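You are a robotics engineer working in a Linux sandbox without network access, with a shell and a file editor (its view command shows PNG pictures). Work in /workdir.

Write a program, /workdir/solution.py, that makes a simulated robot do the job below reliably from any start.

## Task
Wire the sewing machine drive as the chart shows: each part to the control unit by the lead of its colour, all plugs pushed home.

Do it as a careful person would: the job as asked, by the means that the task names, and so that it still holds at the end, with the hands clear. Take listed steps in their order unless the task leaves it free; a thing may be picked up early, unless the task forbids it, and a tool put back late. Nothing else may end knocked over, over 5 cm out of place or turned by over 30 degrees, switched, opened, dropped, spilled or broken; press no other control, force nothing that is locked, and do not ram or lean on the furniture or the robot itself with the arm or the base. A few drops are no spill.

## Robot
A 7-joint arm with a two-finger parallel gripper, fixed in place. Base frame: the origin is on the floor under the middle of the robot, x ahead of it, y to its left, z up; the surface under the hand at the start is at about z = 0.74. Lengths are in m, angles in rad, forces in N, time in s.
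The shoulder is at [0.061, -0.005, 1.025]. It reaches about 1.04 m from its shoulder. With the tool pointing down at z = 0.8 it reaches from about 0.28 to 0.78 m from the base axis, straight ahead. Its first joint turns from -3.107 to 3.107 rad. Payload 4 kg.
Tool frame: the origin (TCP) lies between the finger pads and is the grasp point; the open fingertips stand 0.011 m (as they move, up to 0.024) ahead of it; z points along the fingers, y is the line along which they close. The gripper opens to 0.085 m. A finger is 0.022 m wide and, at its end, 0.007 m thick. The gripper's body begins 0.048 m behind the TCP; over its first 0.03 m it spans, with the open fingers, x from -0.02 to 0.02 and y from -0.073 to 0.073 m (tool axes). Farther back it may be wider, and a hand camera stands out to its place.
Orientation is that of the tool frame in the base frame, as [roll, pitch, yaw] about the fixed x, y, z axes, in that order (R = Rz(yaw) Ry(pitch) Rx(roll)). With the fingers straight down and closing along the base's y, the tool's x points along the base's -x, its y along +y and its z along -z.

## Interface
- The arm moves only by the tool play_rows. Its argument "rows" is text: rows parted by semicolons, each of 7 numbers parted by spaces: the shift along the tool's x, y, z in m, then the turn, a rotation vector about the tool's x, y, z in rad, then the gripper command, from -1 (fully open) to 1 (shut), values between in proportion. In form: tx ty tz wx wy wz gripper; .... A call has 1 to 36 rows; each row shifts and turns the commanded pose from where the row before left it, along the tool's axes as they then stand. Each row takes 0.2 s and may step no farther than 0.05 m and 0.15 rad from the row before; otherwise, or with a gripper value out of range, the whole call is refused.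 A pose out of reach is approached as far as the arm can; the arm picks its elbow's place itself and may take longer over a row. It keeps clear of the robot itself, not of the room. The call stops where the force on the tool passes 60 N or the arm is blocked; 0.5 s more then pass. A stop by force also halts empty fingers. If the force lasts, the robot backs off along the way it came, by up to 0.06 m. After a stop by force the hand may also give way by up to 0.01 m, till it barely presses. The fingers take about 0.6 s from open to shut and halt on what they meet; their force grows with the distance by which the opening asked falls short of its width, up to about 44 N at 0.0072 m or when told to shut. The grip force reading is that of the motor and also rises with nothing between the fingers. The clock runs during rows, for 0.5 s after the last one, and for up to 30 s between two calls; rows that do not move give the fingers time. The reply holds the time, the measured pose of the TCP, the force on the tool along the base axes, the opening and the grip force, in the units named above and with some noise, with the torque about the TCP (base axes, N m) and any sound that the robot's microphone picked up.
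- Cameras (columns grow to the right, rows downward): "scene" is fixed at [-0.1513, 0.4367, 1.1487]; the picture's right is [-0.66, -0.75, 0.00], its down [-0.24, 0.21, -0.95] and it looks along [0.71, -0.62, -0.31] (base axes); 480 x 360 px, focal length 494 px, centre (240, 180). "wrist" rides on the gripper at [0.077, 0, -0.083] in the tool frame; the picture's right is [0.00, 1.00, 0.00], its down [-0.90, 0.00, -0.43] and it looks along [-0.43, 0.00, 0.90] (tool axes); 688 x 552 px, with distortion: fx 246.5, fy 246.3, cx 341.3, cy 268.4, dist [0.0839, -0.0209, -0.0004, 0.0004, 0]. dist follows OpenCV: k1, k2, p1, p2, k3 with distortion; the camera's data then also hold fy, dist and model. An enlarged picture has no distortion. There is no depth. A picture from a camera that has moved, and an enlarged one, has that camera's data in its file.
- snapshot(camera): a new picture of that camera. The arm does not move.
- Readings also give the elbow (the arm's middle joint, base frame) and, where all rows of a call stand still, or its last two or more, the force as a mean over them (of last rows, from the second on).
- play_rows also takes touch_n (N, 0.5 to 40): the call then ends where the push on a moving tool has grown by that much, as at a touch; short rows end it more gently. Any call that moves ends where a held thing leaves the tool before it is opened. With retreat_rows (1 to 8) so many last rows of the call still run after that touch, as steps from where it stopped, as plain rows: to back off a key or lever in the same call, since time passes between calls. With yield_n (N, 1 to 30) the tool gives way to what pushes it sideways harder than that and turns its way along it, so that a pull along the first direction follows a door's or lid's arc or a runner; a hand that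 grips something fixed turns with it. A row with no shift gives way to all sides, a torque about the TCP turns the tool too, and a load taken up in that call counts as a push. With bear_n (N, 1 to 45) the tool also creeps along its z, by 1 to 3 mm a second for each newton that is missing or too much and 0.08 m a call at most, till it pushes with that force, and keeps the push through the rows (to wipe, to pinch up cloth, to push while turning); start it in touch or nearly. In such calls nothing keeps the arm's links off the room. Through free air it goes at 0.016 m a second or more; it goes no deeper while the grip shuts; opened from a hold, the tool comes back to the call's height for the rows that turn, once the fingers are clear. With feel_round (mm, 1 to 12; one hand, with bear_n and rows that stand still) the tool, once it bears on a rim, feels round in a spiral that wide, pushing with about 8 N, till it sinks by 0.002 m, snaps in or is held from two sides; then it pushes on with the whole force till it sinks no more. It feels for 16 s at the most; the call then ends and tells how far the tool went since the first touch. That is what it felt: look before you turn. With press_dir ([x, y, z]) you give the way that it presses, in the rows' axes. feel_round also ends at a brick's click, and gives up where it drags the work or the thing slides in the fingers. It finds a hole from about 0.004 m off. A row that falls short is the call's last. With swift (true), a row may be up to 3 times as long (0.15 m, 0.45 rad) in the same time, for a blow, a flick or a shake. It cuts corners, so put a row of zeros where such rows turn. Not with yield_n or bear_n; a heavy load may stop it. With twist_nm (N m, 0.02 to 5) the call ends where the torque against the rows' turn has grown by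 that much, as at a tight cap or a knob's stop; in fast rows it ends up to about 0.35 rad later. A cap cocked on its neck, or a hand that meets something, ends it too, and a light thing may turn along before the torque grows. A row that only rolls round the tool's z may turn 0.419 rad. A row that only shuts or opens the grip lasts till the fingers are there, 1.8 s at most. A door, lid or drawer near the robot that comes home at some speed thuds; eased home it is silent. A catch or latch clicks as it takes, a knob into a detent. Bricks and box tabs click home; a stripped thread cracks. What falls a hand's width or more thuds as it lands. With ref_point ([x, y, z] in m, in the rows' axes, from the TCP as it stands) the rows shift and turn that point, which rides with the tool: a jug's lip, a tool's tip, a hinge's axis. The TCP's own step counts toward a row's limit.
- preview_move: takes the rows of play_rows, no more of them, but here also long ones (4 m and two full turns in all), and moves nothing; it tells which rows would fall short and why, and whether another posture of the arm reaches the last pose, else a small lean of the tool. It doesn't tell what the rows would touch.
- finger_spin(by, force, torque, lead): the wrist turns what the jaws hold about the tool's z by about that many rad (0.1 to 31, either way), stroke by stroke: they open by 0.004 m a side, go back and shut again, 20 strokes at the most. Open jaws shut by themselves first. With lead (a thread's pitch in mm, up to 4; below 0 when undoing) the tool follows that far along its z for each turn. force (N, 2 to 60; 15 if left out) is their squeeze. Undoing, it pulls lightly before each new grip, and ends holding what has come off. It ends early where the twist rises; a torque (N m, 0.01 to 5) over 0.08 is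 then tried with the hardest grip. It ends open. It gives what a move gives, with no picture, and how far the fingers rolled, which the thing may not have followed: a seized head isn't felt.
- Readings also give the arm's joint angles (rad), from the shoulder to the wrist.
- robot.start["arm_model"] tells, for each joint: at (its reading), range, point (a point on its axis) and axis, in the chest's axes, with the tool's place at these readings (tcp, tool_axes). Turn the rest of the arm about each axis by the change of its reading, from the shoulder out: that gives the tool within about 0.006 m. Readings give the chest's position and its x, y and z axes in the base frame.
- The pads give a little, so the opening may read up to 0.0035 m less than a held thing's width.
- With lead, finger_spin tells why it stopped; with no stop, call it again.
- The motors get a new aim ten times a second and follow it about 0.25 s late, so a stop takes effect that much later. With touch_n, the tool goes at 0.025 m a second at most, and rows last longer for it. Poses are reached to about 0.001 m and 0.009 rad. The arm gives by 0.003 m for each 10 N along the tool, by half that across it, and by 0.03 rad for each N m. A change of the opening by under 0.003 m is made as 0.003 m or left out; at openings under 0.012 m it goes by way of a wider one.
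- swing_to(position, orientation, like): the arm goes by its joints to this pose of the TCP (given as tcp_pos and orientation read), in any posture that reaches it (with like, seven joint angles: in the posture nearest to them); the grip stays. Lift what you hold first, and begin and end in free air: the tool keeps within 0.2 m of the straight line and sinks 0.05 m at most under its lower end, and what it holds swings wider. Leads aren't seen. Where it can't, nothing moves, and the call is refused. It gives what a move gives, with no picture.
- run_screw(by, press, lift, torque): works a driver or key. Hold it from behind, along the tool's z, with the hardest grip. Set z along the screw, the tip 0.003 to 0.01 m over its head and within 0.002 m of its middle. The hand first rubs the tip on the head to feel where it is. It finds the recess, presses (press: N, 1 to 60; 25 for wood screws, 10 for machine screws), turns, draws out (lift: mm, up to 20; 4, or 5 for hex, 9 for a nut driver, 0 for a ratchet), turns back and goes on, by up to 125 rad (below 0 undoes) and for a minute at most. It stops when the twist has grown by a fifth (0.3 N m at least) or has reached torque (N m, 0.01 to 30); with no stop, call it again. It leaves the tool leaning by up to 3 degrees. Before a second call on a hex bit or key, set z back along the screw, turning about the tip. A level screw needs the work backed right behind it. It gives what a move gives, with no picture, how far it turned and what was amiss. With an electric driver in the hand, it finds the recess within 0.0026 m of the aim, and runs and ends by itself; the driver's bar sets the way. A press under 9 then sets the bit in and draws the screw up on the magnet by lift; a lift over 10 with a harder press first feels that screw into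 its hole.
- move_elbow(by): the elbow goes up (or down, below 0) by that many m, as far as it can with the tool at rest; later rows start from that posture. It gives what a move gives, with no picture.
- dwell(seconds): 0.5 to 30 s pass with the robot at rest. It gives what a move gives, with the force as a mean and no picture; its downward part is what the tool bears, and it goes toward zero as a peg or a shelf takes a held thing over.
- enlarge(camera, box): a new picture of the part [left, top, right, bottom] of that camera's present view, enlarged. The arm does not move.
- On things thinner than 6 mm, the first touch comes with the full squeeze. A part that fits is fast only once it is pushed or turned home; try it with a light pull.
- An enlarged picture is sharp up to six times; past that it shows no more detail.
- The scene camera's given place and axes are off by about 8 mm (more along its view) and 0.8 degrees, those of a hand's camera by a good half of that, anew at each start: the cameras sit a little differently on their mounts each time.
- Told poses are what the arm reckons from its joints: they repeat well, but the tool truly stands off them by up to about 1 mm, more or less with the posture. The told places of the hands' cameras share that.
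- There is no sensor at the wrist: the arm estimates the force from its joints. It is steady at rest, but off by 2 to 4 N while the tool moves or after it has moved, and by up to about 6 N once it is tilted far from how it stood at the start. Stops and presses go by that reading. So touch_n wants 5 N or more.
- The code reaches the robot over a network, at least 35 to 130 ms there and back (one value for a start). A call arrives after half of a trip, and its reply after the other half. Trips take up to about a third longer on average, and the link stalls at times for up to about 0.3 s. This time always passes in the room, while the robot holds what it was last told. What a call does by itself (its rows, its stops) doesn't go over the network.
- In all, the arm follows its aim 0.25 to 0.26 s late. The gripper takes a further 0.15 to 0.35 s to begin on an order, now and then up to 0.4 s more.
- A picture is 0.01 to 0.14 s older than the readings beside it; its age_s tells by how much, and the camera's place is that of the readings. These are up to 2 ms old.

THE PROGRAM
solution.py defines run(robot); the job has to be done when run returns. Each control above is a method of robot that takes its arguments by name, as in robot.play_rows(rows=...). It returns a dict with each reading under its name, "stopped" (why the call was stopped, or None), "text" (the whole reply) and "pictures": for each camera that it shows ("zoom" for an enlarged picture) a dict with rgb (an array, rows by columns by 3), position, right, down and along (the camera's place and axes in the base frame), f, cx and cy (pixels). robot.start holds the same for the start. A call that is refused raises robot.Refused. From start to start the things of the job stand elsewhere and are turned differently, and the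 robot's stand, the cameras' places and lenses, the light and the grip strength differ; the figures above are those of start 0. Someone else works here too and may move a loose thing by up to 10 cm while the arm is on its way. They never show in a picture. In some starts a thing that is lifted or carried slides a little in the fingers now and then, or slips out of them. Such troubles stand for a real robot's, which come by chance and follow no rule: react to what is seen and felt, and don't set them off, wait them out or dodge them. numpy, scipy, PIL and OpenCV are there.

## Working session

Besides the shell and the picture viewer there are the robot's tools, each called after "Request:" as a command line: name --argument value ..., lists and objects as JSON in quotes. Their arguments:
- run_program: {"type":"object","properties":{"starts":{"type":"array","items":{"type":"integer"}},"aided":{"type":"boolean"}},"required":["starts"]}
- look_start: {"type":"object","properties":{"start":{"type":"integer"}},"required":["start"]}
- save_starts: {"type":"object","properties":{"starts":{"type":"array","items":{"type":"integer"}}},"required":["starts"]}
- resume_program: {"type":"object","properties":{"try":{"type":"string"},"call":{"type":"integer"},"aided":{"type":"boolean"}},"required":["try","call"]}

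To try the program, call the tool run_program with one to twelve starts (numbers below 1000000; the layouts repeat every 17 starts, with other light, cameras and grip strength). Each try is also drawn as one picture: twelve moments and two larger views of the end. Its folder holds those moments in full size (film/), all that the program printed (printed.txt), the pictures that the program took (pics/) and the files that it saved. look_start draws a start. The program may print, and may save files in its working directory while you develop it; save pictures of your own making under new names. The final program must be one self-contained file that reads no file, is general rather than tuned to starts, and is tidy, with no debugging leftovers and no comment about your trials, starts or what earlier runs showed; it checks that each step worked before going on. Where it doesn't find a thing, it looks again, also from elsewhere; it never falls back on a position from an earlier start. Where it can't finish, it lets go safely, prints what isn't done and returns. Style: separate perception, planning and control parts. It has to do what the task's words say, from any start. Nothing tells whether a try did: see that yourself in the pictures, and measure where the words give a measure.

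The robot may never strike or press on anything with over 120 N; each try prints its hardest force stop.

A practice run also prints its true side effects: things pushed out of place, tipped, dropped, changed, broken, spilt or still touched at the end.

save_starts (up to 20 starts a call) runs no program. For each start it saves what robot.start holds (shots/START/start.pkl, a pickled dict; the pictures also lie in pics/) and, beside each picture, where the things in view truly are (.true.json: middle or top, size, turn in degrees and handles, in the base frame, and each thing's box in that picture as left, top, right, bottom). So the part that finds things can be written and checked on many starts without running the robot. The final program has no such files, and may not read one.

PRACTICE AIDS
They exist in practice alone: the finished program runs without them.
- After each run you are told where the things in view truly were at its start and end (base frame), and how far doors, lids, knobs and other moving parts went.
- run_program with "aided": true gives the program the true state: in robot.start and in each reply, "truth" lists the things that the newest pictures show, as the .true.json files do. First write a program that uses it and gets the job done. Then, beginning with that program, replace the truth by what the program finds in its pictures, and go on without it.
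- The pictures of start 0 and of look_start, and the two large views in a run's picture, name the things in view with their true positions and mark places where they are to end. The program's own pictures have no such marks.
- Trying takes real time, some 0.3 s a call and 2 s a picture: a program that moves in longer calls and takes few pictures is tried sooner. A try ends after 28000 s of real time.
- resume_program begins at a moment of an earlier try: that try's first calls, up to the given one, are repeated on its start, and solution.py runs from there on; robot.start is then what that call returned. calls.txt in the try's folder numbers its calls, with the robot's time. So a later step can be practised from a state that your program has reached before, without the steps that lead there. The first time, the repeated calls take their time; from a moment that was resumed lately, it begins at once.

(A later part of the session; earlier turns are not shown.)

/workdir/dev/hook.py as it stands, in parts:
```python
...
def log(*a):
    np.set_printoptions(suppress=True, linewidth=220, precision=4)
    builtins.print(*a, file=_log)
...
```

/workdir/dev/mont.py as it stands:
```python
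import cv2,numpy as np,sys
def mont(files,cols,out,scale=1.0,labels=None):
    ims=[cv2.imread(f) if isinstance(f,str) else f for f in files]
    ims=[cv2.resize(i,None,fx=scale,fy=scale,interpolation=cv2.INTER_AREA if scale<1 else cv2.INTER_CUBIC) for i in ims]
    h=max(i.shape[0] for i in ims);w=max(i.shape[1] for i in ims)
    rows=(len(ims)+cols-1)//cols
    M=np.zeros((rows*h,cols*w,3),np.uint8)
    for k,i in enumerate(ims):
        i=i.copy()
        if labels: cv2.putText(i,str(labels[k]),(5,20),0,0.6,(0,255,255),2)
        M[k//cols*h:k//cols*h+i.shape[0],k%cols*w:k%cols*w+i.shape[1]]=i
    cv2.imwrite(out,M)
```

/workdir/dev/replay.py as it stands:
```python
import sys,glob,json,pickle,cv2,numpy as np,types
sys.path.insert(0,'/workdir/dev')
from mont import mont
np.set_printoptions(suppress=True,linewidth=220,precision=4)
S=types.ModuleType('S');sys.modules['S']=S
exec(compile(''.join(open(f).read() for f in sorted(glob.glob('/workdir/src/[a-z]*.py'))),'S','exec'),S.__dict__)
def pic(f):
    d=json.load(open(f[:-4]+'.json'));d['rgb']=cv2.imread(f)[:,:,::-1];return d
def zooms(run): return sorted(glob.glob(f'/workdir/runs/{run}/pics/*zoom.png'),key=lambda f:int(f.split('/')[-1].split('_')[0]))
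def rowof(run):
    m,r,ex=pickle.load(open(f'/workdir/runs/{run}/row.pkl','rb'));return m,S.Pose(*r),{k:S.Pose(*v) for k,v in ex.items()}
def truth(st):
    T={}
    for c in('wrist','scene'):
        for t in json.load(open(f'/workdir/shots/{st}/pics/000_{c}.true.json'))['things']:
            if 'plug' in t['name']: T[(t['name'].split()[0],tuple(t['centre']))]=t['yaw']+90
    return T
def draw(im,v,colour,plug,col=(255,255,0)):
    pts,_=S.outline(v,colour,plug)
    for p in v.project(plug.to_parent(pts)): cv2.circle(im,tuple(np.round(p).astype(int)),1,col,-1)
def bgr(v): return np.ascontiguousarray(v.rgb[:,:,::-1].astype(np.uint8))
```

```bash
cd /workdir && python dev/brief.py 025_start11 025_start12 | cut -c1-200; cat dev/maps.py dev/pp.py dev/ed.py
```

```text
== 025_start11
m0 p25 green-u g144 F27s 0.3 |
m1 p33 green-p IND129 put POSTURE
m2 p38 green-p IND110 put POSTURE
m3 p43 green-p g0 F29s 0.1 |
m4 p51 red-p IND130 put
m5 p56 red-p g96 feel F25 4.7 F29 B5.9s 0.3 |
m6 p65 red-u g1 F32s 0.2 |
m7 p73 blue-u IND24 put
m8 p79 blue-u g0 slide 0.04 low F31s -0.0 |
m9 p87 blue-p g1 low F30s 0.2 |
m10 p95 yellow-u g66 low F30s 0.4 |
m11 p103 yellow-p IND4 put STOP(changed by as much as was aske)
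m12 p109 yellow-p IND6 put STOP(changed by as much as was aske)
m13 p115 yellow-p IND10 put
m14 p121 yellow-p IND18 put STOP(changed by as much as was aske)
m15 p127 yellow-p IND144 [p128]!something is in the fingers'
m16 p132 yellow-p [p132]!the plug is no longer where 
m17 p136 yellow-p IND199 [p137]!something is in the fingers'
m18 p141 yellow-p IND161 put
m19 p146 white-u IND28 put
m20 p152 yellow-p IND142 put POSTURE
m21 p157 white-u IND4 put
m22 p163 yellow-p IND134 put POSTURE
m23 p168 white-p g5 slide 0.04 low STOP(changed by as much as was aske) [p171]!changed by as much as was as put
m24 p175 yellow-p IND208 put
m25 p180 white-p g0 feel F22 5.6 F41 B8.5s 0.3? |
m26 p189 white-u meas0.18 IND21 [p191]!the fingers closed to 0.0 mm
m27 p195 white-u meas0.12 IND30 [p197]!the fingers closed to 0.0 mm
m28 p201 white-u meas0.14 IND26 [p203]!the fingers closed to 0.4 mm POSTURE
m29 p207 white-u IND37 [p209]!the fingers closed to 0.0 mm
m30 p213 white-u IND76 [p215]!the fingers closed to 0.0 mm
m31 p219 white-u meas0.44 IND33 [p221]!the fingers closed to 0.0 mm
m32 p225 white-u g69 slide 0.04 low feel F32 4.2 F48 B7.6 3.2 F49 B8.5 3.2 F50 B7.6 3.3 F31 B7.6 3.4 F33 B7.9 3.5 |
m33 p238 yellow-p IND121 put
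m34 p243 yellow-p IND146 put POSTURE
m35 p248 yellow-p IND110 slide 0.04 put POSTURE
m36 p253 yellow-p IND110 put POSTURE
m37 p258 yellow-p IND189 put STOP(changed by as much as was ask ) POSTURE
m38 p263 yellow-p IND142 slide 0.04 put
m39 p268 yellow-p g107 slide 0.04 low F30s 0.5 | 1.2? STOP(the arm was blocked) B7.9 0.8? | 0.7 F40 B8.5 1.1 F33 B7.9 1.1 F39 B7.9 1.2 | 0.5 | 1.4 F50 B8.5 0.5 | 6.7 F38 B7.9s 0.8 | 0.9 F48 B7.9 0.1 |
== 025_start12
m0 p25 white-u g2 F32s 0.2 |
m1 p33 white-p g0 F27s 0.1 |
m2 p41 green-u IND27 put
m3 p47 green-p g39 F31s 0.0 |
m4 p55 green-u IND189 put
m5 p60 green-u g0 F26s 0.3 |
m6 p68 blue-p g9 F31s 0.4 |
m7 p76 blue-u g0 F28s 0.1 |
m8 p84 red-p [p86]!no way to grip the cable
m9 p90 red-p IND48 put
m10 p96 red-u g2 slide -0.03 low F22s 0.2 |
m11 p104 red-p IND91 put STOP(changed by as much as was aske)
m12 p110 red-p [p110]!the plug is no longer where 
m13 p114 red-p [p114]!the plug is no longer where 
m14 p118 red-p [p118]!the plug is no longer where 
m15 p122 red-p [p122]!the plug is no longer where 
m16 p126 red-p [p126]!the plug is no longer where 
m17 p130 red-p [p130]!the plug is no longer where 
m18 p134 red-p [p134]!the plug is no longer where 
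m19 p138 yellow-u IND21 put
m20 p144 red-p [p144]!the plug is no longer where 
m21 p148 yellow-p g48 low F32s 0.7 |
m22 p156 yellow-u IND38 put
m23 p160 yellow-u IND19 [p160]!the fingers closed to 0.9 mm
m24 p164 yellow-u IND23 [p164]!the fingers closed to 0.0 mm
m25 p168 yellow-u IND31 [p168]!the fingers closed to 0.0 mm
m26 p172 yellow-u IND14 put STOP(changed by as much as was aske)
m27 p176 yellow-u IND33 put STOP(changed by as much as was aske)
m28 p180 red-p [p180]!the plug is no longer where 
m29 p184 yellow-u IND37 [p184]!the fingers closed to 0.3 mm
m30 p188 red-p [p188]!the plug is no longer where 
m31 p192 yellow-u IND28 [p192]!the fingers closed to 0.3 mm
m32 p196 red-p [p196]!the plug is no longer where 
m33 p200 yellow-u IND22 put STOP(changed by as much as was aske)
m34 p204 red-p [p204]!the plug is no longer where 
m35 p208 yellow-u IND43 [p208]!the fingers closed to 0.9 mm
m36 p212 red-p [p212]!the plug is no longer where 
m37 p216 yellow-u IND38 put STOP(changed by as much as was aske)
m38 p220 red-p [p220]!the plug is no longer where 
m39 p224 yellow-u IND40 [p224]!the fingers closed to 0.3 mm
m40 p228 red-p [p228]!the plug is no longer where 
m41 p232 yellow-u IND23 put STOP(changed by as much as was aske)
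m42 p236 red-p [p236]!the plug is no longer where 
m43 p240 yellow-u IND25 put STOP(changed by as much as was aske)
m44 p244 red-p [p244]!the plug is no longer where 
m45 p248 yellow-u IND30 put STOP(changed by as much as was aske)
m46 p252 red-p [p252]!the plug is no longer where 
m47 p256 yellow-u IND42 put STOP(changed by as much as was aske)
m48 p260 red-p [p260]!the plug is no longer where 
m49 p264 yellow-u IND38 [p264]!the fingers closed to 0.3 mm
import sys,glob
sys.path.insert(0,'/workdir/dev')
from mont import mont
import cv2
fs=sorted(glob.glob(f'/workdir/runs/{sys.argv[1]}/map*.png'))
idx=[int(a) for a in sys.argv[2:]] or range(len(fs))
mont([cv2.imread(fs[i])[:340,150:1150] for i in idx],3,'/workdir/dev/m1.png',0.48,list(idx))
from replay import *
# pp.py RUN:idx,idx RUN:idx ... -> dev/m1.png
fs=[];names=[]
for a in sys.argv[1:]:
    run,ii=a.split(':');Z=zooms(run)
    for i in ii.split(','):
        fs.append(Z[int(i)]);names.append(run.split('start')[1]+':'+i)
mont(fs,4,'dev/m1.png',0.55,names)
def sub(p,a,b,new):
    s=open(p).read(); i=s.index(a); j=s.index(b,i) if b else len(s)
    open(p,'w').write(s[:i]+new+s[j:])
def rep(p,a,b):
    s=open(p).read(); assert a in s,(p,a); open(p,'w').write(s.replace(a,b))
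```

```bash
cd /workdir && python dev/maps.py 025_start11 0 1 2 3 4 5 7 8 9 10 11 12; grep -n -A14 "STEP ('green', 'part')" runs/025_start11/log.txt | cut -c1-220 | head -60
```

```text
52:STEP ('green', 'part')
53-      [pic 33]
54-      [pic 34]
55-   measure green [0.48 0.48 0.96 0.96] [0.5845 0.1055 0.7488] [100.7   3.1 -29.8]
56-   grasp cost 129 direct False open 26 tilt [ -0. -12.  -0.] down [ 0. -1. -1.] [ 0.6 -0.3 -0.2]
57-   width 13.1
58-   put down at [-159. -108.    6.] -74
59-      [pic 35]
60-      [pic 36]
61-      [pic 37]
62-survey t=173 g[(-172,-105,-74)] b[(-191,60,108),(-201,42,98)] y[(-142,28,-64),(-101,49,-65)] w[(-17,128,-97),(-49,135,-94)] r[(-56,-54,82),(-102,-48,84)] [1.606, 0.642, 0.923, 1.337, -0.508, 1.4, -3.06]
63-   map 2
64-   POSTURE
65-   order green red yellow white blue {'yellow': {'green'}}
66:STEP ('green', 'part')
67-      [pic 38]
68-      [pic 39]
69-   measure green [0.68 0.68 0.95 0.64] [0.5567 0.1508 0.7492] [125.    1.  -29.1]
70-   grasp cost 110 direct False open 30 tilt [ -0. -14.  -0.] down [-3. -3.  2.] [-0.1 -0.1 -0.5]
71-   width 19.6
72-   put down at [-150.  -55.    6.] -74
73-      [pic 40]
74-      [pic 41]
75-      [pic 42]
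76-survey t=235 g[(-165,-55,-90)] b[(-190,60,108),(-199,41,99)] y[(-101,49,-64),(-141,28,-64)] w[(-18,127,-97),(-50,135,-94)] r[(-56,-54,84),(-101,-48,83)] [1.607, 0.644, 0.922, 1.337, -0.506, 1.4, -3.061]
77-   map 3
78-   POSTURE
79-   order green red yellow white blue {'yellow': {'green'}}
80:STEP ('green', 'part')
81-      [pic 43]
82-      [pic 44]
83-   measure green [0.95 0.95] [0.5267 0.194  0.7458] [ -0.4   3.2 -45.2]
84-   grasp cost 0 direct True open 26 tilt [ -0. -12.  -0.] down [-0.  2. -2.] [0.  0.5 0.1]
85-   width 16.0
86-      [pic 45]
87-      [pic 46]
88-   held 0.72 slide 0.4 side 0.0 pitch 0 roll 0 | -0.0022 -0.0 0.02221 -0.0 -2.8749 -0.0
89-     stop: stopped in row 8: the force on the tool changed by as much as was aske ; 
90-     touch [-6.1  0.3 -0.1] [ 3.  2. -1.] 
91-       push 0.1:4 1.3:13 2.8:14 7.0:15 7.0:19 7.1:29 / 0.1 [0.759, 1.025, -0.782, 1.349, -2.136, -0.923, -1.011]
92-     pushed [ 0.8  0.3 -0.2] [ 4. -0. -1.] SNAP
93-      [pic 47]
94-   gap 0 0.62 [-0.1  0.2  0.4] roll 0
```

View /workdir/dev/m1.png

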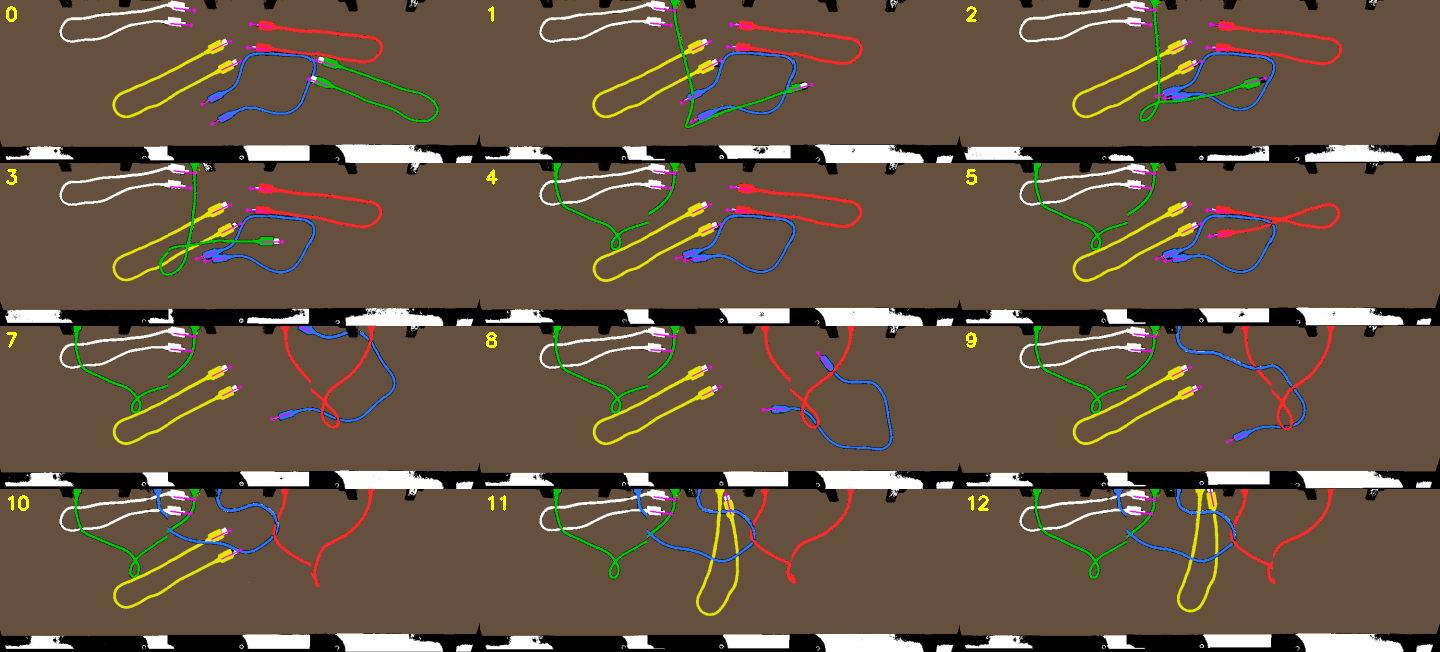

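```bash
cd /workdir && grep -A12 "STEP ('yellow', 'part')" runs/025_start11/log.txt | grep -E "STEP|measure|grasp|width|put down|stop|survey" | cut -c1-200 | sed -n 1,200p | cut -c1-170; python dev/maps.py 025_start11 13 15 17 18 20 22 24 33 34 35 37 39
```

```text
STEP ('yellow', 'part')
   measure yellow [0.84 0.84 0.59 0.43 0.55 0.56 0.44 0.44] [0.5861 0.3046 0.7457] [-0.1  0.3 58.5]
   grasp cost 4 direct False open 18 tilt [ 0.  0. -0.] down [ 0. -2. -0.] [0.  0.6 0.3]
   width 2.3
   put down at [-165.   77.    6.] -11
     stop: stopped in row 3: the force on the tool changed by as much as was aske ; ([0.042, 1.018, -0.997, 1.471, -2.238, -1.15, -0.611], [0.5193, 0.2765, 0.8177], [-3.1
survey t=840 y[(-26,-27,12)] w[(-17,127,-98),(-48,134,-97)] [-0.166, 1.059, -1.091, 0.557, -2.232, -1.777, 0.449]
STEP ('yellow', 'part')
   measure yellow [0.81 0.81 0.51 0.51 0.56 0.56 0.48 0.51] [0.601  0.3124 0.7459] [-0.1  0.5 55.6]
   grasp cost 6 direct False open 18 tilt [0. 0. 0.] down [-2. -2.  2.] [-0.2 -0.4 -0.1]
   width 3.6
   put down at [-164.   89.    6.] -3
     stop: stopped in row 2: the force on the tool changed by as much as was aske ; ([0.063, 1.089, -1.005, 1.398, -2.199, -1.171, -0.464], [0.5354, 0.2873, 0.7975], [3.1
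survey t=880 y[(-26,-27,13)] w[(-18,127,-98),(-48,134,-97)] [-0.171, 1.059, -1.094, 0.567, -2.229, -1.768, 0.445]
STEP ('yellow', 'part')
   measure yellow [0.78 0.8  0.43 0.46 0.55 0.56 0.41 0.41] [0.6009 0.3121 0.7457] [-0.2  0.2 56.3]
   grasp cost 10 direct False open 18 tilt [0. 0. 0.] down [-1.  0.  0.] [ 0.4  0.5 -0.1]
   width 3.6
   put down at [-179.  100.    6.] -8
survey t=934 y[(-135,-30,-96)] w[(-18,128,-98),(-48,134,-97)] [-0.176, 1.056, -1.089, 0.578, -2.238, -1.765, 0.438]
STEP ('yellow', 'part')
   measure yellow [0.22 0.18 0.81 0.81 0.81 0.8  0.82 0.81] [0.5286 0.233  0.7487] [-88.7   7.2 -48.2]
   grasp cost 18 direct False open 18 tilt [ 0.  0. -0.] down [-1.  1. -0.] [ 0.5 -0.4 -0.1]
   width 2.0
   put down at [-179.   28.    6.] -34
     stop: stopped in row 3: the force on the tool changed by as much as was aske ; ([0.08, 1.035, -0.983, 1.475, -2.227, -1.138, -1.049], [0.5096, 0.2899, 0.8047], [-3.1
survey t=971 y[(-103,-69,-75)] w[(-18,127,-98),(-49,134,-97)] [-0.171, 1.082, -1.176, 0.552, -2.15, -1.796, 0.429]
STEP ('yellow', 'part')
   measure yellow [0.22 0.28 0.71 0.61 0.7  0.7  0.68 0.66] [0.5784 0.2271 0.7472] [ 89.8  -3.1 -32.8]
     stop: stopped in row 3: the force on the tool changed by as much as was aske ; 
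   grasp cost 144 direct False open 23 tilt [ -0. -18.  -0.] down [-1.  0. -2.] [-5.5  3.6 20.2]
survey t=1002 y[(-102,-67,-77)] w[(-18,127,-98),(-48,134,-97)] [0.539, 0.838, -1.239, 1.283, -2.363, -1.529, -0.895]
STEP ('yellow', 'part')
survey t=1021 y[(-101,-67,-77)] w[(-17,127,-98),(-48,135,-97)] [0.564, 0.778, -1.124, 1.29, -2.45, -1.473, -0.843]
STEP ('yellow', 'part')
   measure yellow [0.22 0.16 0.67 0.67 0.67 0.67 0.69 0.69] [0.579  0.2285 0.7469] [-88.6  -2.2 -30.1]
     stop: stopped in row 6: the force on the tool changed by as much as was aske ; 
   grasp cost 199 direct False open 19 tilt [-0. -2. -0.] down [0. 3. 0.] [2.8 2.3 7.6]
survey t=1052 y[(-102,-68,-74)] w[(-18,127,-99),(-48,134,-97)] [0.592, 0.749, -1.044, 1.281, -2.508, -1.456, -0.796]
STEP ('yellow', 'part')
   measure yellow [0.25 0.32 0.74 0.76 0.63 0.63 0.74 0.74] [0.5792 0.2279 0.7471] [ 92.9  -2.3 -26.7]
   grasp cost 161 direct False open 24 tilt [  0. -13.   0.] down [-1.  0.  1.] [ 0.6  0.1 -0.1]
   width 12.8
   put down at [-157.  -75.    6.] -71
survey t=1099 y[(-149,-86,-90)] w[(-18,128,-98),(-48,135,-97)] [0.593, 0.737, -1.023, 1.29, -2.525, -1.44, -0.789]
STEP ('yellow', 'part')
   measure yellow [0.68 0.67 0.86 0.86] [0.5574 0.1834 0.7491] [125.5  -0.3 -45.4]
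   grasp cost 142 direct False open 30 tilt [  0. -15.  -0.] down [ 0. -0.  1.] [ 0.3  0.4 -0.5]
   width 13.1
   put down at [-193.  -85.    6.] -90
survey t=1183 y[(-165,-102,-93)] w[(-29,162,-58),(-68,171,-46)] [0.513, 0.942, -1.442, 1.281, -2.208, -1.637, -0.991]
STEP ('yellow', 'part')
   measure yellow [0.25 0.25 0.94 0.94] [0.5592 0.1607 0.7468] [ 89.8  -2.  -50.5]
   grasp cost 134 direct False open 23 tilt [ -0. -17.   0.] down [ 1. -1.  0.] [-0.5  0.3  0.8]
   width 12.8
   put down at [-203.  -82.    6.] -92
survey t=1278 y[(-147,-96,-91)] w[(-106,80,-45),(-22,89,-48)] [0.515, 0.949, -1.445, 1.279, -2.201, -1.648, -0.997]
STEP ('yellow', 'part')
   measure yellow [0.5  0.48 0.46 0.26 0.51 0.52 0.55 0.55] [0.5662 0.1756 0.7495] [-61.3   0.1 -44.9]
   grasp cost 208 direct False open 25 tilt [  0. -15.   0.] down [-1. -2.  0.] [ 0.3 -0.2  0. ]
   width 13.1
   put down at [-192.  -96.    6.] -90
survey t=1399 y[(-180,-109,-98)] w[(-48,120,44),(-110,-327,-41)] [0.55, 0.82, -1.197, 1.278, -2.393, -1.513, -0.873]
STEP ('yellow', 'part')
   measure yellow [0.21 0.17 0.72 0.72 0.71 0.71 0.72 0.72] [0.567  0.163  0.7472] [ 89.7  -1.  -47.9]
   grasp cost 121 direct False open 23 tilt [  0. -16.   0.] down [ 1.  3. -1.] [0.2 0.4 0.4]
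   width 12.8
   put down at [-199. -106.    6.] -92
     stop: stopped in row 6: the force on the tool changed by as much as was aske ; 
survey t=1949 y[(-170,-113,-97)] [0.562, 0.791, -1.141, 1.283, -2.435, -1.489, -0.848]
STEP ('yellow', 'part')
   measure yellow [0.56 0.56 0.38 0.38 0.39 0.39 0.65 0.65] [0.563  0.1501 0.7482] [-70.9  -0.2 -49.2]
   grasp cost 146 direct False open 28 tilt [ -0. -15.  -0.] down [-1. -1.  0.] [-0.3 -0.2  0.1]
   width 12.8
   put down at [-127. -117.    6.] -92
survey t=1992 y[(-133,-109,-81)] [1.602, 0.658, 0.935, 1.318, -0.522, 1.419, -3.058]
STEP ('yellow', 'part')
   measure yellow [0.22 0.25 0.94 0.94] [0.5865 0.1789 0.747 ] [ 89.9  -1.5 -36.4]
   grasp cost 110 direct False open 23 tilt [  0. -17.   0.] down [ 2.  1. -2.] [-0.7 -0.9  0.2]
   width 13.1
   put down at [-102. -181.    6.] -81
survey t=2054 y[(-104,-166,-66)] [1.609, 0.646, 0.929, 1.335, -0.513, 1.403, -3.06]
STEP ('yellow', 'part')
   measure yellow [0.25 0.25 0.93 0.93] [0.6478 0.1564 0.7471] [ 90.   -2.7 -21.2]
   grasp cost 110 direct False open 23 tilt [ -0. -18.  -0.] down [-0.  2.  0.] [-0.5  1.  -0. ]
   width 12.8
   put down at [ -95. -101.    6.] -66
survey t=2114 y[(-89,-99,-57)] [1.606, 0.649, 0.927, 1.33, -0.511, 1.405, -3.061]
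STEP ('yellow', 'part')
   measure yellow [0.36 0.36 0.82 0.82 0.81 0.82 0.81 0.81] [0.6093 0.2156 0.7471] [ 89.7  -3.2 -16. ]
   grasp cost 189 direct False open 19 tilt [ -0. -18.  -0.] down [-2.  4.  4.] [0.9 3.  3.7]
   width 13.7
   put down at [-129. -106.    6.] -61
     stop: stopped in row 10: the force on the tool changed by as much as was ask ; ([-0.33, 0.81, -0.447, 2.084, -2.145, 0.408, -1.367], [0.5885, 0.1704, 0.827], [2.323,
survey t=2180 y[(-107,-107,-66)] [1.604, 0.648, 0.922, 1.333, -0.506, 1.407, -3.058]
STEP ('yellow', 'part')
   measure yellow [0.54 0.58 0.61 0.59 0.56 0.6  0.83 0.83] [0.602  0.1982 0.7492] [-47.2  -0.6 -22. ]
   grasp cost 142 direct False open 30 tilt [ -0. -16.   0.] down [ 1. -1.  2.] [-0.   0.2  0.4]
   width 20.9
   put down at [-129. -175.    6.] -67
survey t=2244 y[(-127,-179,-95)] [0.536, 0.852, -1.262, 1.276, -2.346, -1.543, -0.902]
STEP ('yellow', 'part')
   measure yellow [0.8  0.29 0.42 0.18 0.43 0.58 0.37 0.38] [0.639  0.1281 0.7535] [-12.8  23.  -46.1]
   grasp cost 107 direct True open 24 tilt [-0. -1. -0.] down [-0. -2.  2.] [ 0.1  0.3 -0.6]
   width 16.0
     stop: stopped in row 7: the force on the tool changed by as much as was aske ; 
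```

View /workdir/dev/m1.png

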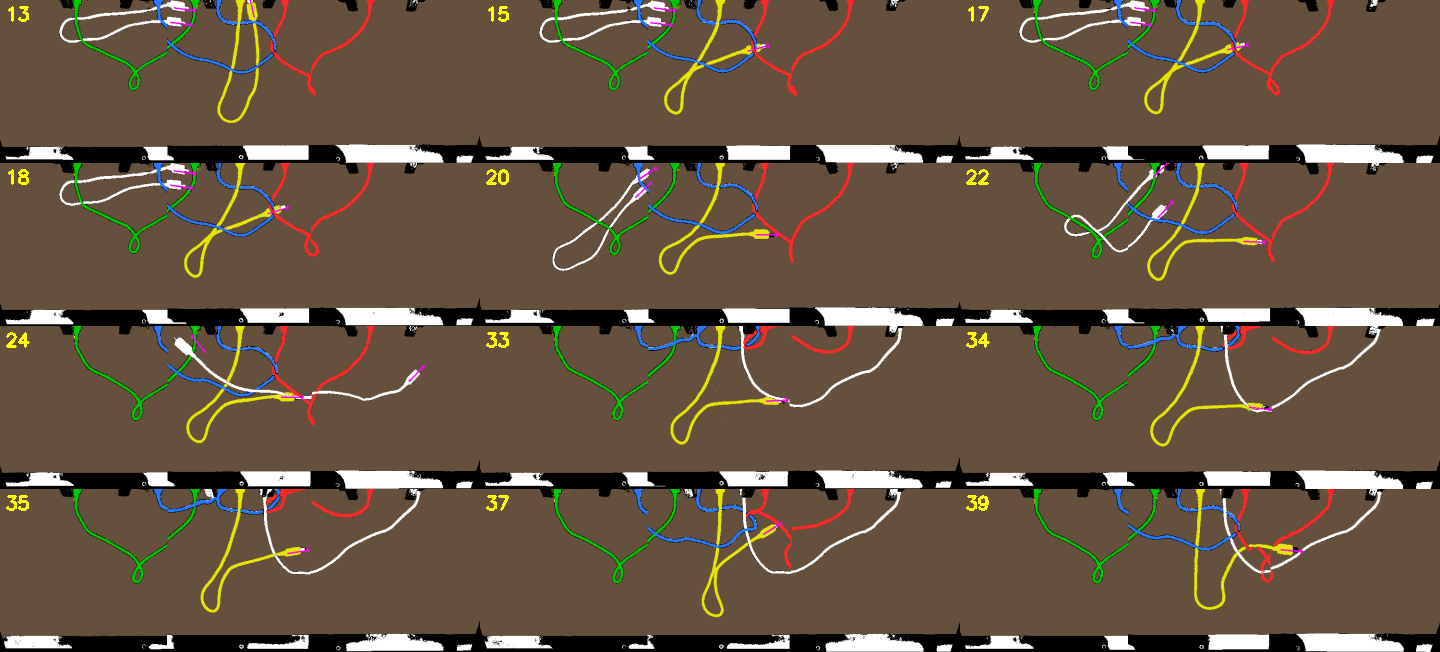

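```bash
cd /workdir && cat > dev/rolls.py <<'E'
import sys,re,glob
for f in sorted(sum([glob.glob(f'/workdir/runs/{p}*/log.txt') for p in sys.argv[1:]],[])):
    seq={'green':[],'yellow':[]}; cur=None
    for l in open(f):
        m=re.match(r'\s+measure (green|yellow) \[(.*?)\] \[(.*?)\] \[(.*?)\]',l)
        if m:
            cur=m.group(1); r=float(m.group(4).split()[0]); seq[cur].append('%d'%round(r%180 if r%180<160 else r%180-180)); continue
        if l.startswith('STEP'): cur=None
        if cur:
            m=re.match(r'\s+width (\S+)',l)
            if m: seq[cur][-1]+='(w%.0f)'%float(m.group(1))
            if 'RESULT' in l: seq[cur][-1]+='#'; cur=None
    for c,s in seq.items():
        if any(abs(int(re.match(r'-?\d+',x).group()))>17 for x in s): print(f.split('/')[-2],c,*s)
E
python dev/rolls.py 02 019 017; python dev/pp.py 025_start11:189,190,191,195,196,197,201,203,209,215,221,227
```

```text
017_start13 green 106(w0) 106(w0)
019_start13 green 0# -20 0 -2 90 116
020_start0 green 0# 90 0#
020_start0 yellow 20# 19#
020_start13 green -1# 160#
023_start4 green -2 0# 55 0 0 0 0 -13 15 -4#
023_start7 green 0# 90 0#
024_start12 green 0(w3) 90(w13) 0(w16)# 0(w16) 0(w16) 0(w16)#
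024_start12 yellow 0(w16)# 1(w4) 136(w13) 139(w20) 140(w20) 142(w16)#
024_start14 green 0(w17)# 159(w17)# 0(w16)#
024_start5 green 0(w16)# 90(w13) 0(w16)#
025_start11 green 0(w16)# 101(w13) 125(w20) 0(w16)#
025_start11 yellow 0(w16)# 0(w2) 0(w4) 0(w4) 91(w2) 90 91 93(w13) 126(w13) 90(w13) 119(w13) 90(w13) 109(w13) 90(w13) 90(w13) 90(w14) 133(w21) -13(w16)#
```

View /workdir/dev/m1.png

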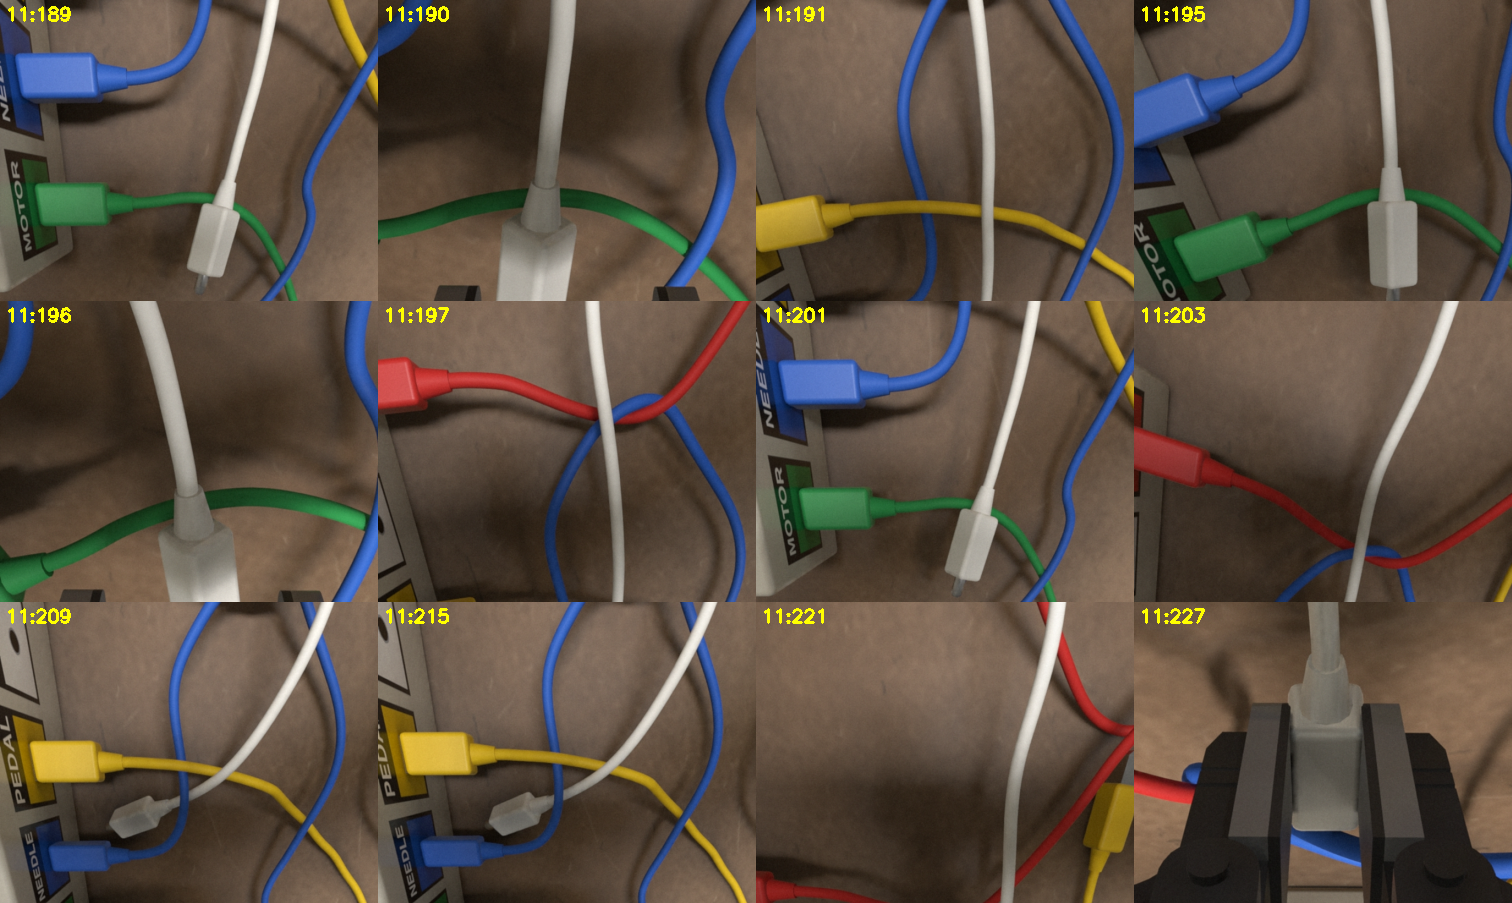

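```bash
cd /workdir && for r in runs/023_* runs/024_* runs/025_start5 runs/025_start8 runs/025_start9 runs/025_start16; do r=$(basename $r); python dev/brief.py $r | sed -E 's/^m[0-9]+ p[0-9]+ //; s/\[p[0-9]+\]//g; s/STOP\(changed[^)]*\)/S/g; s/ F[0-9]+s? -?[0-9.?]+ \|//; s/slide \S+/sl/; s/(green|blue|yellow|white|red)-/\U&/; s/(GREEN|BLUE|YELLOW|WHITE|RED)-/\1/; s/GREEN/g/;s/BLUE/b/;s/YELLOW/y/;s/WHITE/w/;s/RED/r/' | cut -c1-60 | head -32 | tr '\n' ';'; echo; done
```

```text
== 023_start1;yp g0 feel;yu !the plug is no longer where ;yu g44 F34s 0.8 F47 B7.9 0.3 |;gu g154 STOP(it sank and bears again, or is) feel;gp IND2 put;gp g0 sl STOP(passed its limit at 68 N (the ) !passed its li;gp g0 sl feel F47s 0.8 F49 B7.9 0.7 |;rp g19 low;ru g0 low feel;wu g19 low;wp IND29 put;wp IND9 !the fingers closed to 0.0 mm;wp !the plug is no longer where ;wp IND6 put;wp g20 low held0.32,-0.4,0;bp IND139 put;bp IND33 put;bu g0 low;bp g0 0.4 | -0.0 | 1.3 F50 B7.9 0.6 | 0.3 | 0.5 | 1.1 F46 B7;
== 023_start10;bu g0;bp g0;yp g0;yu IND38 put;yu g38 sl;gu g144 sl F37 4.6 F49 B7.5s 0.2 |;gp IND163 sl put;gp g3;rp g14 sl low;ru g14 sl;wu g0 sl low held0.25,2.4,-1 !the plug isn't in the finger p;wu g14 !the fingers closed to 17.9 m;wu g14 !the fingers closed to 17.9 m;wu g9 !the fingers closed to 17.9 m;wu g9 !the fingers closed to 17.9 m;wu g7 !the fingers closed to 17.9 m;wu g6 !the fingers closed to 17.9 m;wu g5 !the fingers closed to 17.9 m;wu g5 !the fingers closed to 17.5 m;wu g4 !the fingers closed to 17.5 m;wu g4 !the fingers closed to 17.5 m;wu g2 !the fingers closed to 17.5 m;wu g0 !the fingers closed to 17.5 m;wu g0 !the fingers closed to 17.5 m;
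== 023_start2;gu g4;gp g0;rp g30;ru g121 feel;wu !no way to grip the cable;wu !no way to grip the cable;wp g19 low feel;wu g59 sl held0.38,-1.7,6 feel STOP(passed its limit at 60 N;bu g0 low;bp IND7 put;bp g0 low;yp g0 low;yu g10 low 0.8 F48 B8.4 1.4 F47 B8.4 1.3? F34 B8.4 1.3 | 0.3;
== 023_start3;gu g1;gp g1;bp g0;bu g0;rp IND148 put;ru g67 held0.13,0.2,0 !the plug isn't in the finger put;ru STOP(out of reach [-0.332, 1.58, -1) STOP(out of reach [-;ru STOP(out of reach [-0.33, 1.602, -1) STOP(out of reach [-;wu IND149 put;rp g16 STOP(the arm was blocked (hand on s) !the arm was blo;yu g1 sl low feel;yp g0 low F28s 0.8 F38 B8.0 0.8 |;wu g0 low feel;wp g0 low STOP(out of reach [-0.33, 1.415, -1) feel !the plu;wp g0 STOP(out of reach [-0.248, 1.447, -) feel F28s 0.8 F32;ru IND161 sl put;ru g5 sl low STOP(it sank and bears again, or is) feel;rp g149 !something is in the fingers';rp g88 low !changed by as much as was as put;rp g0 0.8 F32 B8.4 1.3 F29 B8.4 1.4 STOP(the arm was blocked;
== 023_start4;gu IND216 sl put;gu g34 F44s 0.7 F50 B8.1 0.6 |;gp IND130 put STOP(out of reach [1.473, 1.255, 0.);gp IND175 put;gp IND126 put;gp IND126 put;gp IND104 put;gp IND148 sl put;gp IND126 put;gp g0;wu IND145 sl put;wu IND126 put;wp IND62 put;bp g0;bu g0;rp g0;ru g4 feel F41s 0.7 F41 B8.1 0.9 F43 B8.1 0.5 |;wp IND23 put;wu IND219 !something is in the fingers';yp g19 low feel F36 6.6 F27 B6.7s 0.2 |;yu g9;wu meas0.34 IND112 put;wp STOP(out of reach [1.206, 1.508, 1.) g1 sl low;wu g19 low;
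== 023_start7;gu g101 STOP(passed its limit at 60 N (the )s 0.3 |;gp IND110 put;gp g22;rp IND40 !the fingers closed to 0.0 mm;bp g0;bu g0;rp IND41 !the fingers closed to 0.0 mm;ru g9;rp IND5 put;rp g0;wu g19 low feel F30s 1.4 F47 B7.9 0.4 |;wp g9 sl low;yp g0 low F31s 0.7 F49 B7.9 0.9 F51 B8.4 0.9 |;yu g0 sl F44s 0.8 F49 B7.9 0.7 | 0.4 | 0.4 | 0.7 F47 B7.9 0.;
== 024_start12;wu g1 held0.27,-0.5,0 !the plug isn't in the finger put;gu IND27 put;gu IND161 put;gu g18;gp IND144 put;gp IND138 put;gp g10;rp IND149 put;rp g7;ru g2;wu g0 held0.33,0.7,0;wp IND2 put;wp g32;bp g14;bu g0;yp g14 low;yu IND25 put;yu IND134 sl put;yu IND139 put;yu IND122 put STOP(passed its limit at 74 N (the ) !passed i;yu g19 STOP(it sank and bears again, or is) feel 0.4 | 0.1 |;
== 024_start14;gu g103 held0.39,0.2,-10 STOP(it sank and bears again, or is;wu IND4 put;gp g100 feel F38 4.1 F38 B8.0s 0.2 |;gu g0;ru IND2 put;ru IND6 put;rp g0;ru g19;wu g0 sl low held0.32,1.3,1;wp IND14 put;wp g81 held0.39,0.5,2 feel;bp g0;bu g0;yu g0 low;yp g0 low -0.1 | 0.0 | 0.2 | 0.3 | -0.1 | 0.3 | 0.0 | 0.0 | ;
== 024_start15;bp g1;bu g64;ru meas0.46 !no way to grip the cable;rp IND194 !the fingers closed to 0.0 mm;ru g20;rp g31;wu g19 held0.39,0.0,1;wp g0 low held0.37,0.4,0;gu g3 low;gp g7 low;yp g0 low;yu g88 sl low 0.3 | 0.0 | 0.3 | 0.5 | 0.2 | 0.3 | 0.2 | 0.1 ;
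== 024_start5;gu g60 held0.39,0.7,3;gp IND116 put STOP(out of reach [0.271, 0.974, -0);gp g20;wu IND202 !the fingers closed to 0.0 mm;wu !no way to grip the cable;wp IND169 put;wu IND126 put;rp !no way to grip the cable;rp !no way to grip the cable;ru g20;rp IND169 !the fingers closed to 0.0 mm;rp IND25 put;rp IND48 !the fingers closed to 0.0 mm;rp IND14 put;rp g0;bp g8 held0.35,0.7,2;bu g0;yu g0 sl low;yp g1 low;wu IND5 put;wu IND151 !the fingers closed to 0.0 mm;wu g125 low held0.19,1.0,-2 !the plug isn't in the finger pu;wp g0 sl low held0.32,2.0,-3 !the plug isn't in its socket;wu meas0.39 IND139 put;wp g0 low held0.33,0.7,5 feel F34 4.1 F25 B6.8s -0.0 |;wu g0 sl low held0.19,7.2,1 !the plug isn't in the finger pu;wu g5 low held0.26,0.0,0 !the plug isn't in the finger put;wu g12 held0.22,7.2,1 !the plug isn't in the finger put;wu g7 held0.22,0.4,0 !the plug isn't in the finger put;wu g6 held0.25,6.2,0 !the plug isn't in the finger put;wu g4 held0.21,0.0,-1 !the plug isn't in the finger put;
== 024_start6;rp IND148 put;rp g19;ru g96;wu g0 held0.38,0.5,-1;wp g0 held0.31,0.0,-4;gu g0;gp IND162 !something is in the fingers';gp g19 low;yp g4;yu g0;bp g0 low;bu g0 0.4 | 0.5 | 0.5 | 0.3 | 0.4 | 0.4 | 0.2 | 0.3 | 0.2 | ;
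== 024_start9;bu g4;bp g2 held0.32,1.1,1 STOP(it sank and bears again, or is) fe;gu g72;gp g0 feel;rp IND157 !the fingers closed to 0.0 mm;rp IND26 put;ru g98 held0.29,5.3,-7 !the plug isn't in the finger put;rp g0 held0.39,1.2,0;ru g8 feel;yu g0 low held0.38,1.0,1;yp g0 low held0.38,1.2,1;wu IND178 !the fingers closed to 0.0 mm;wu IND167 sl put;wp g0 sl low held0.16,0.6,0 !the plug isn't in the finger pu;wp g15 low held0.17,0.8,-1 !the plug isn't in the finger put;wu g130 low !changed by as much as was as put;wu g136 low held0.20,-2.2,0 !the plug isn't in the finger pu;wp IND26 put;wp g1 low held0.21,1.3,0 !the plug isn't in the finger put;wp g35 low held0.21,7.2,-1 !the plug isn't in the finger put;wu meas0.17 IND42 put;wp g48 low held0.23,4.6,5 !the plug isn't in the finger put;wp g7 low held0.20,-0.1,3 !the plug isn't in the finger put;wp g0 low held0.18,-1.1,1 !the plug isn't in the finger put;wu meas0.39 IND29 put;wp g41 low held0.15,3.5,-16 !the plug isn't in the finger pu;wu IND123 put;wu IND136 put;wu g8 low held0.18,1.0,2 !the plug isn't in the finger put;wp g0 low held0.22,0.8,2 !the plug isn't in the finger put;wp g0 low held0.19,1.6,-2 !the plug isn't in the finger put;
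== 025_start5;gu g64;gp IND3 put;gp g0;wu !no way to grip the cable;wu IND150 !the fingers closed to 13.2 m;rp IND33 put;rp IND133 put;wp IND158 put;wp meas0.49 IND139 sl put;bp g6;bu g0;ru g8;rp g1;yu g0 sl low;yp g1 low;wp meas0.43 IND173 put;wu IND15 put;wp g30 sl low held0.30,6.7,-10 !the plug isn't in the finger;wu g38 sl STOP(it sank and bears again, or is) feel;wp g0 low 0.1 | -0.0 | 0.4 | 0.3 | 0.2 | 0.3 | 0.5 | 0.3 | 0;
== 025_start8;rp g0;ru g0;wu g0;wp g47 sl;gu g78 low;gp g208 low held0.52,4.1,-1 !the plug isn't in the finger pu;gp g0 low;bp g0 low;bu IND3 put;bu g14 sl;yu g165 !something is in the fingers';yu g15 !something is in the fingers';yp g0 low;yu g43 0.9 F44 B8.5 1.5 F30 B7.5 1.4 | 0.4 | 0.4 | 0.3 | 1.2;
== 025_start9;bu g4;bp g0;gu g63;gp g0;rp !no way to grip the cable;rp IND19 put;ru g11 held0.37,0.0,1 STOP(it sank and bears again, or is) f;rp g18;yu g0 low;yp g0 low;wu IND23 put;wu g20 low F31 7.4 F45 B7.6s 1.0 |;wp g0 sl low held0.37,0.6,1 0.3 | 0.4 | 0.4 | 0.5 | 0.5 | 0.;
== 025_start16;rp IND130 put;rp g0;ru g0;wu IND28 put;wu IND3 put;wu g0 feel;wp g113;gu g214 !something is in the fingers';gu g86 low;gp g1 low;bp g0;bu g0;yp g0 low F31s 0.8 F51 B7.7 0.4 |;yu g121 !the fingers closed to 3.3 mm;yu IND13 put;yu g62 0.7 | 0.5 | 0.5 | 0.2 | 1.2 F52 B7.9 0.3 | 0.5 | 0.1 ;
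```

```bash
cd /workdir && for f in runs/024_*/log.txt runs/025_*/log.txt; do grep -A1 -E "grasp cost [0-9]+ direct False open (18|13) " $f | grep -v '^--' | paste - - | sed -E 's/ +/ /g; s/direct False//' | sed "s/^/$(echo $f | cut -d/ -f2) /"; done | awk '{print}' | cut -c1-120 | sort -t$'\t' -k2 | head -70
```

```text
024_start5  grasp cost 48  open 18 down [-0. -0. 0.] [0.6 0. 0.5]	 width 0.0
025_start11  grasp cost 21  open 18 tilt [0. 0. 0.] down [1. 0. 0.] [ 0.3 -0.7 -0.3]	 width 0.0
025_start11  grasp cost 30  open 18 tilt [0. 0. 0.] down [1. 0. 0.] [-0.2 0.3 -0.2]	 width 0.0
025_start11  grasp cost 33  open 18 tilt [0. 0. 0.] down [ 0. 0. -2.] [ 0.7 -0.7 0.1]	 width 0.0
025_start11  grasp cost 37  open 18 tilt [0. 0. 0.] down [-2. 2. -2.] [ 0.2 0.2 -0.3]	 width 0.0
025_start11  grasp cost 76  open 18 tilt [0. 0. 0.] down [-2. 2. 0.] [-0. -0.1 0. ]	 width 0.0
025_start12  grasp cost 23  open 18 tilt [0. 0. 0.] down [-1. 1. -0.] [ 0.1 -0.1 -0.3]	 width 0.0
025_start12  grasp cost 31  open 18 tilt [ 0. 0. -0.] down [ 0. -0. 0.] [-0.3 0.2 0.3]	 width 0.0
025_start12  grasp cost 28  open 18 tilt [0. 0. 0.] down [ 1. -0. 0.] [ 0.7 -0. -0.5]	 width 0.3
025_start12  grasp cost 37  open 18 tilt [ 0. 0. -0.] down [0. 0. 0.] [ 0.5 0.7 -0.4]	 width 0.3
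025_start12  grasp cost 38  open 18 tilt [0. 0. 0.] down [ 1. -1. 2.] [-0.2 0.6 0.1]	 width 0.3
025_start12  grasp cost 40  open 18 tilt [ 0. 0. -0.] down [-0. -0. -1.] [0.2 0.4 0.1]	 width 0.3
024_start9  grasp cost 92  open 18 down [ 1. -2. 0.] [-0.1 -0. -0.7]	 width 0.4
025_start11  grasp cost 26  open 18 tilt [0. 0. 0.] down [-0. 1. 1.] [-0.1 0.7 -0.2]	 width 0.4
025_start12  grasp cost 19  open 18 tilt [ 0. 0. -0.] down [ 0. -1. -0.] [-0.5 -0.4 0.3]	 width 0.9
025_start12  grasp cost 43  open 18 tilt [ 0. 0. -0.] down [ 1. -0. 0.] [-0.6 0.8 -0.4]	 width 0.9
025_start5  grasp cost 150  open 18 tilt [ -0. -30. -0.] down [ 1. -1. 0.] [ 0.6 0.8 -0.6]	 width 13.2
025_start11  grasp cost 18  open 18 tilt [ 0. 0. -0.] down [-1. 1. -0.] [ 0.5 -0.4 -0.1]	 width 2.0
024_start9  grasp cost 42  open 18 down [ 0. -0. -0.] [-0.1 -0. 0.1]	 width 2.3
025_start11  grasp cost 4  open 18 tilt [ 0. 0. -0.] down [ 0. -2. -0.] [0. 0.6 0.3]	 width 2.3
024_start5  grasp cost 25  open 18 down [ 0. -0. 0.] [0.9 0.5 0.1]	 width 2.4
025_start12  grasp cost 30  open 18 tilt [ 0. 0. -0.] down [-0. -0. 0.] [ 0.4 -0.2 0. ]	 width 2.5
024_start12  grasp cost 2  open 18 down [ 1. 0. -0.] [-0.7 0.5 -0.6]	 width 2.8
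024_start14  grasp cost 14  open 18 down [-1. -2. -1.] [-0. -0.6 0.2]	 width 2.8
024_start14  grasp cost 6  open 18 down [ 0. -1. 0.] [-0.2 -0.2 -0.6]	 width 2.8
025_start12  grasp cost 14  open 18 tilt [0. 0. 0.] down [0. 1. 0.] [ 0.3 0.1 -0.3]	 width 2.8
025_start12  grasp cost 25  open 18 tilt [ 0. -0. -0.] down [ 1. -1. 1.] [-0.1 0.1 -0.3]	 width 2.8
025_start12  grasp cost 38  open 18 tilt [ 0. 0. -0.] down [-1. -0. -0.] [0.4 0.7 0.8]	 width 2.8
025_start12  grasp cost 38  open 18 tilt [0. 0. 0.] down [ 0. -0. 0.] [ 0.1 -0.2 0. ]	 width 2.8
025_start12  grasp cost 48  open 18 tilt [ 0. -15. 0.] down [ 1. -0. 0.] [-0.3 -0.2 -0.1]	 width 2.8
024_start9  grasp cost 180  open 18 down [-0. -2. 6.] [ 0.4 -0.3 2.7]	 width 2.9
024_start9  grasp cost 26  open 18 down [-1. 1. 0.] [ 0.1 0.6 -0.2]	 width 2.9
024_start9  grasp cost 51  open 13 down [ 1. -1. 7.] [0.7 0.1 3.1]	 width 2.9
024_start12  grasp cost 27  open 18 down [1. 0. 0.] [0.5 0.7 0.8]	 width 3.1
025_start12  grasp cost 23  open 18 tilt [ 0. 0. -0.] down [ 1. -2. -1.] [ 0.5 -0.3 -0.1]	 width 3.1
025_start12  grasp cost 33  open 18 tilt [0. 0. 0.] down [-0. 2. 0.] [0.5 0.2 0.1]	 width 3.1
024_start14  grasp cost 2  open 18 down [ 1. -1. -1.] [ 0.3 -0.1 -0.1]	 width 3.2
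024_start9  grasp cost 123  open 13 down [-0. 1. 1.] [1.1 1.7 4.8]	 width 3.2
024_start9  grasp cost 63  open 18 down [-0. -0. -2.] [-0.8 -0.2 0.3]	 width 3.2
025_start11  grasp cost 28  open 18 tilt [ 0. -15. 0.] down [ 1. -1. -0.] [-0.4 -0.1 -0. ]	 width 3.2
025_start5  grasp cost 33  open 18 tilt [ -0. -15. -0.] down [-0. -0. 1.] [-0.9 0. 0.1]	 width 3.2
025_start9  grasp cost 23  open 18 tilt [ 0. 0. -0.] down [-0. -0. 0.] [ 0.2 -0.1 0. ]	 width 3.2
025_start16  grasp cost 28  open 18 tilt [ -0. -15. -0.] down [ 1. -2. 0.] [-0.4 -0.2 -0.3]	 width 3.3
025_start16  grasp cost 13  open 18 tilt [0. 0. 0.] down [-1. 0. 2.] [ 0.1 0.1 -0.5]	 width 3.5
025_start16  grasp cost 3  open 18 tilt [ 0. 0. -0.] down [-1. 0. 0.] [-0.6 0.1 0.2]	 width 3.5
024_start14  grasp cost 4  open 18 down [-1. 0. -0.] [-0.3 0.3 -0.8]	 width 3.6
024_start5  grasp cost 14  open 18 down [ 0. -0. 1.] [ 0.3 0.1 -0.1]	 width 3.6
024_start5  grasp cost 5  open 18 down [-0. 1. -0.] [ 0.6 0.1 -0.2]	 width 3.6
024_start9  grasp cost 26  open 18 down [0. 0. 0.] [ 0.5 -0. 0.3]	 width 3.6
024_start9  grasp cost 29  open 18 down [-0. 0. 1.] [-0.1 -0.5 0.7]	 width 3.6
025_start11  grasp cost 10  open 18 tilt [0. 0. 0.] down [-1. 0. 0.] [ 0.4 0.5 -0.1]	 width 3.6
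025_start11  grasp cost 4  open 18 tilt [ 0. 0. -0.] down [ 2. -0. 2.] [ 0.2 -0.1 0.1]	 width 3.6
025_start11  grasp cost 6  open 18 tilt [0. 0. 0.] down [-2. -2. 2.] [-0.2 -0.4 -0.1]	 width 3.6
025_start5  grasp cost 15  open 18 tilt [ 0. 0. -0.] down [-1. -0. 0.] [ 0.6 -0.2 -0.3]	 width 3.6
025_start5  grasp cost 3  open 18 tilt [0. 0. 0.] down [ 1. -1. -1.] [-0.4 0.8 -0.2]	 width 3.6
025_start9  grasp cost 19  open 18 tilt [0. 0. 0.] down [ 0. -1. 2.] [ 0.3 -0.5 -0.4]	 width 3.6
024_start12  grasp cost 25  open 18 down [-0. -1. 0.] [ 0.3 0.2 -0.3]	 width 3.7
025_start12  grasp cost 21  open 18 tilt [0. 0. 0.] down [ 1. 0. -0.] [0.3 0. 0.4]	 width 3.7
025_start12  grasp cost 22  open 18 tilt [0. 0. 0.] down [0. 1. 0.] [-0.6 -0.2 -0.1]	 width 3.7
025_start12  grasp cost 27  open 18 tilt [0. 0. 0.] down [ 1. -1. -0.] [ 0. 0.1 -0.4]	 width 3.7
025_start12  grasp cost 42  open 18 tilt [ 0. 0. -0.] down [-0. 0. -0.] [ 0.4 0.8 -0.8]	 width 3.7
025_start11  grasp cost 24  open 18 tilt [ 0. 0. -0.] down [ 2. 2. -2.] [-0.1 0. 0. ]	 width 4.0
025_start8  grasp cost 3  open 18 tilt [ 0. 0. -0.] down [0. 0. 3.] [ 0.9 1. -0.6]	 width 4.0
025_start12  grasp cost 91  open 13 tilt [0. 0. 0.] down [-0. 0. 0.] [-0.4 0.5 4.9]	 width 5.3
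```

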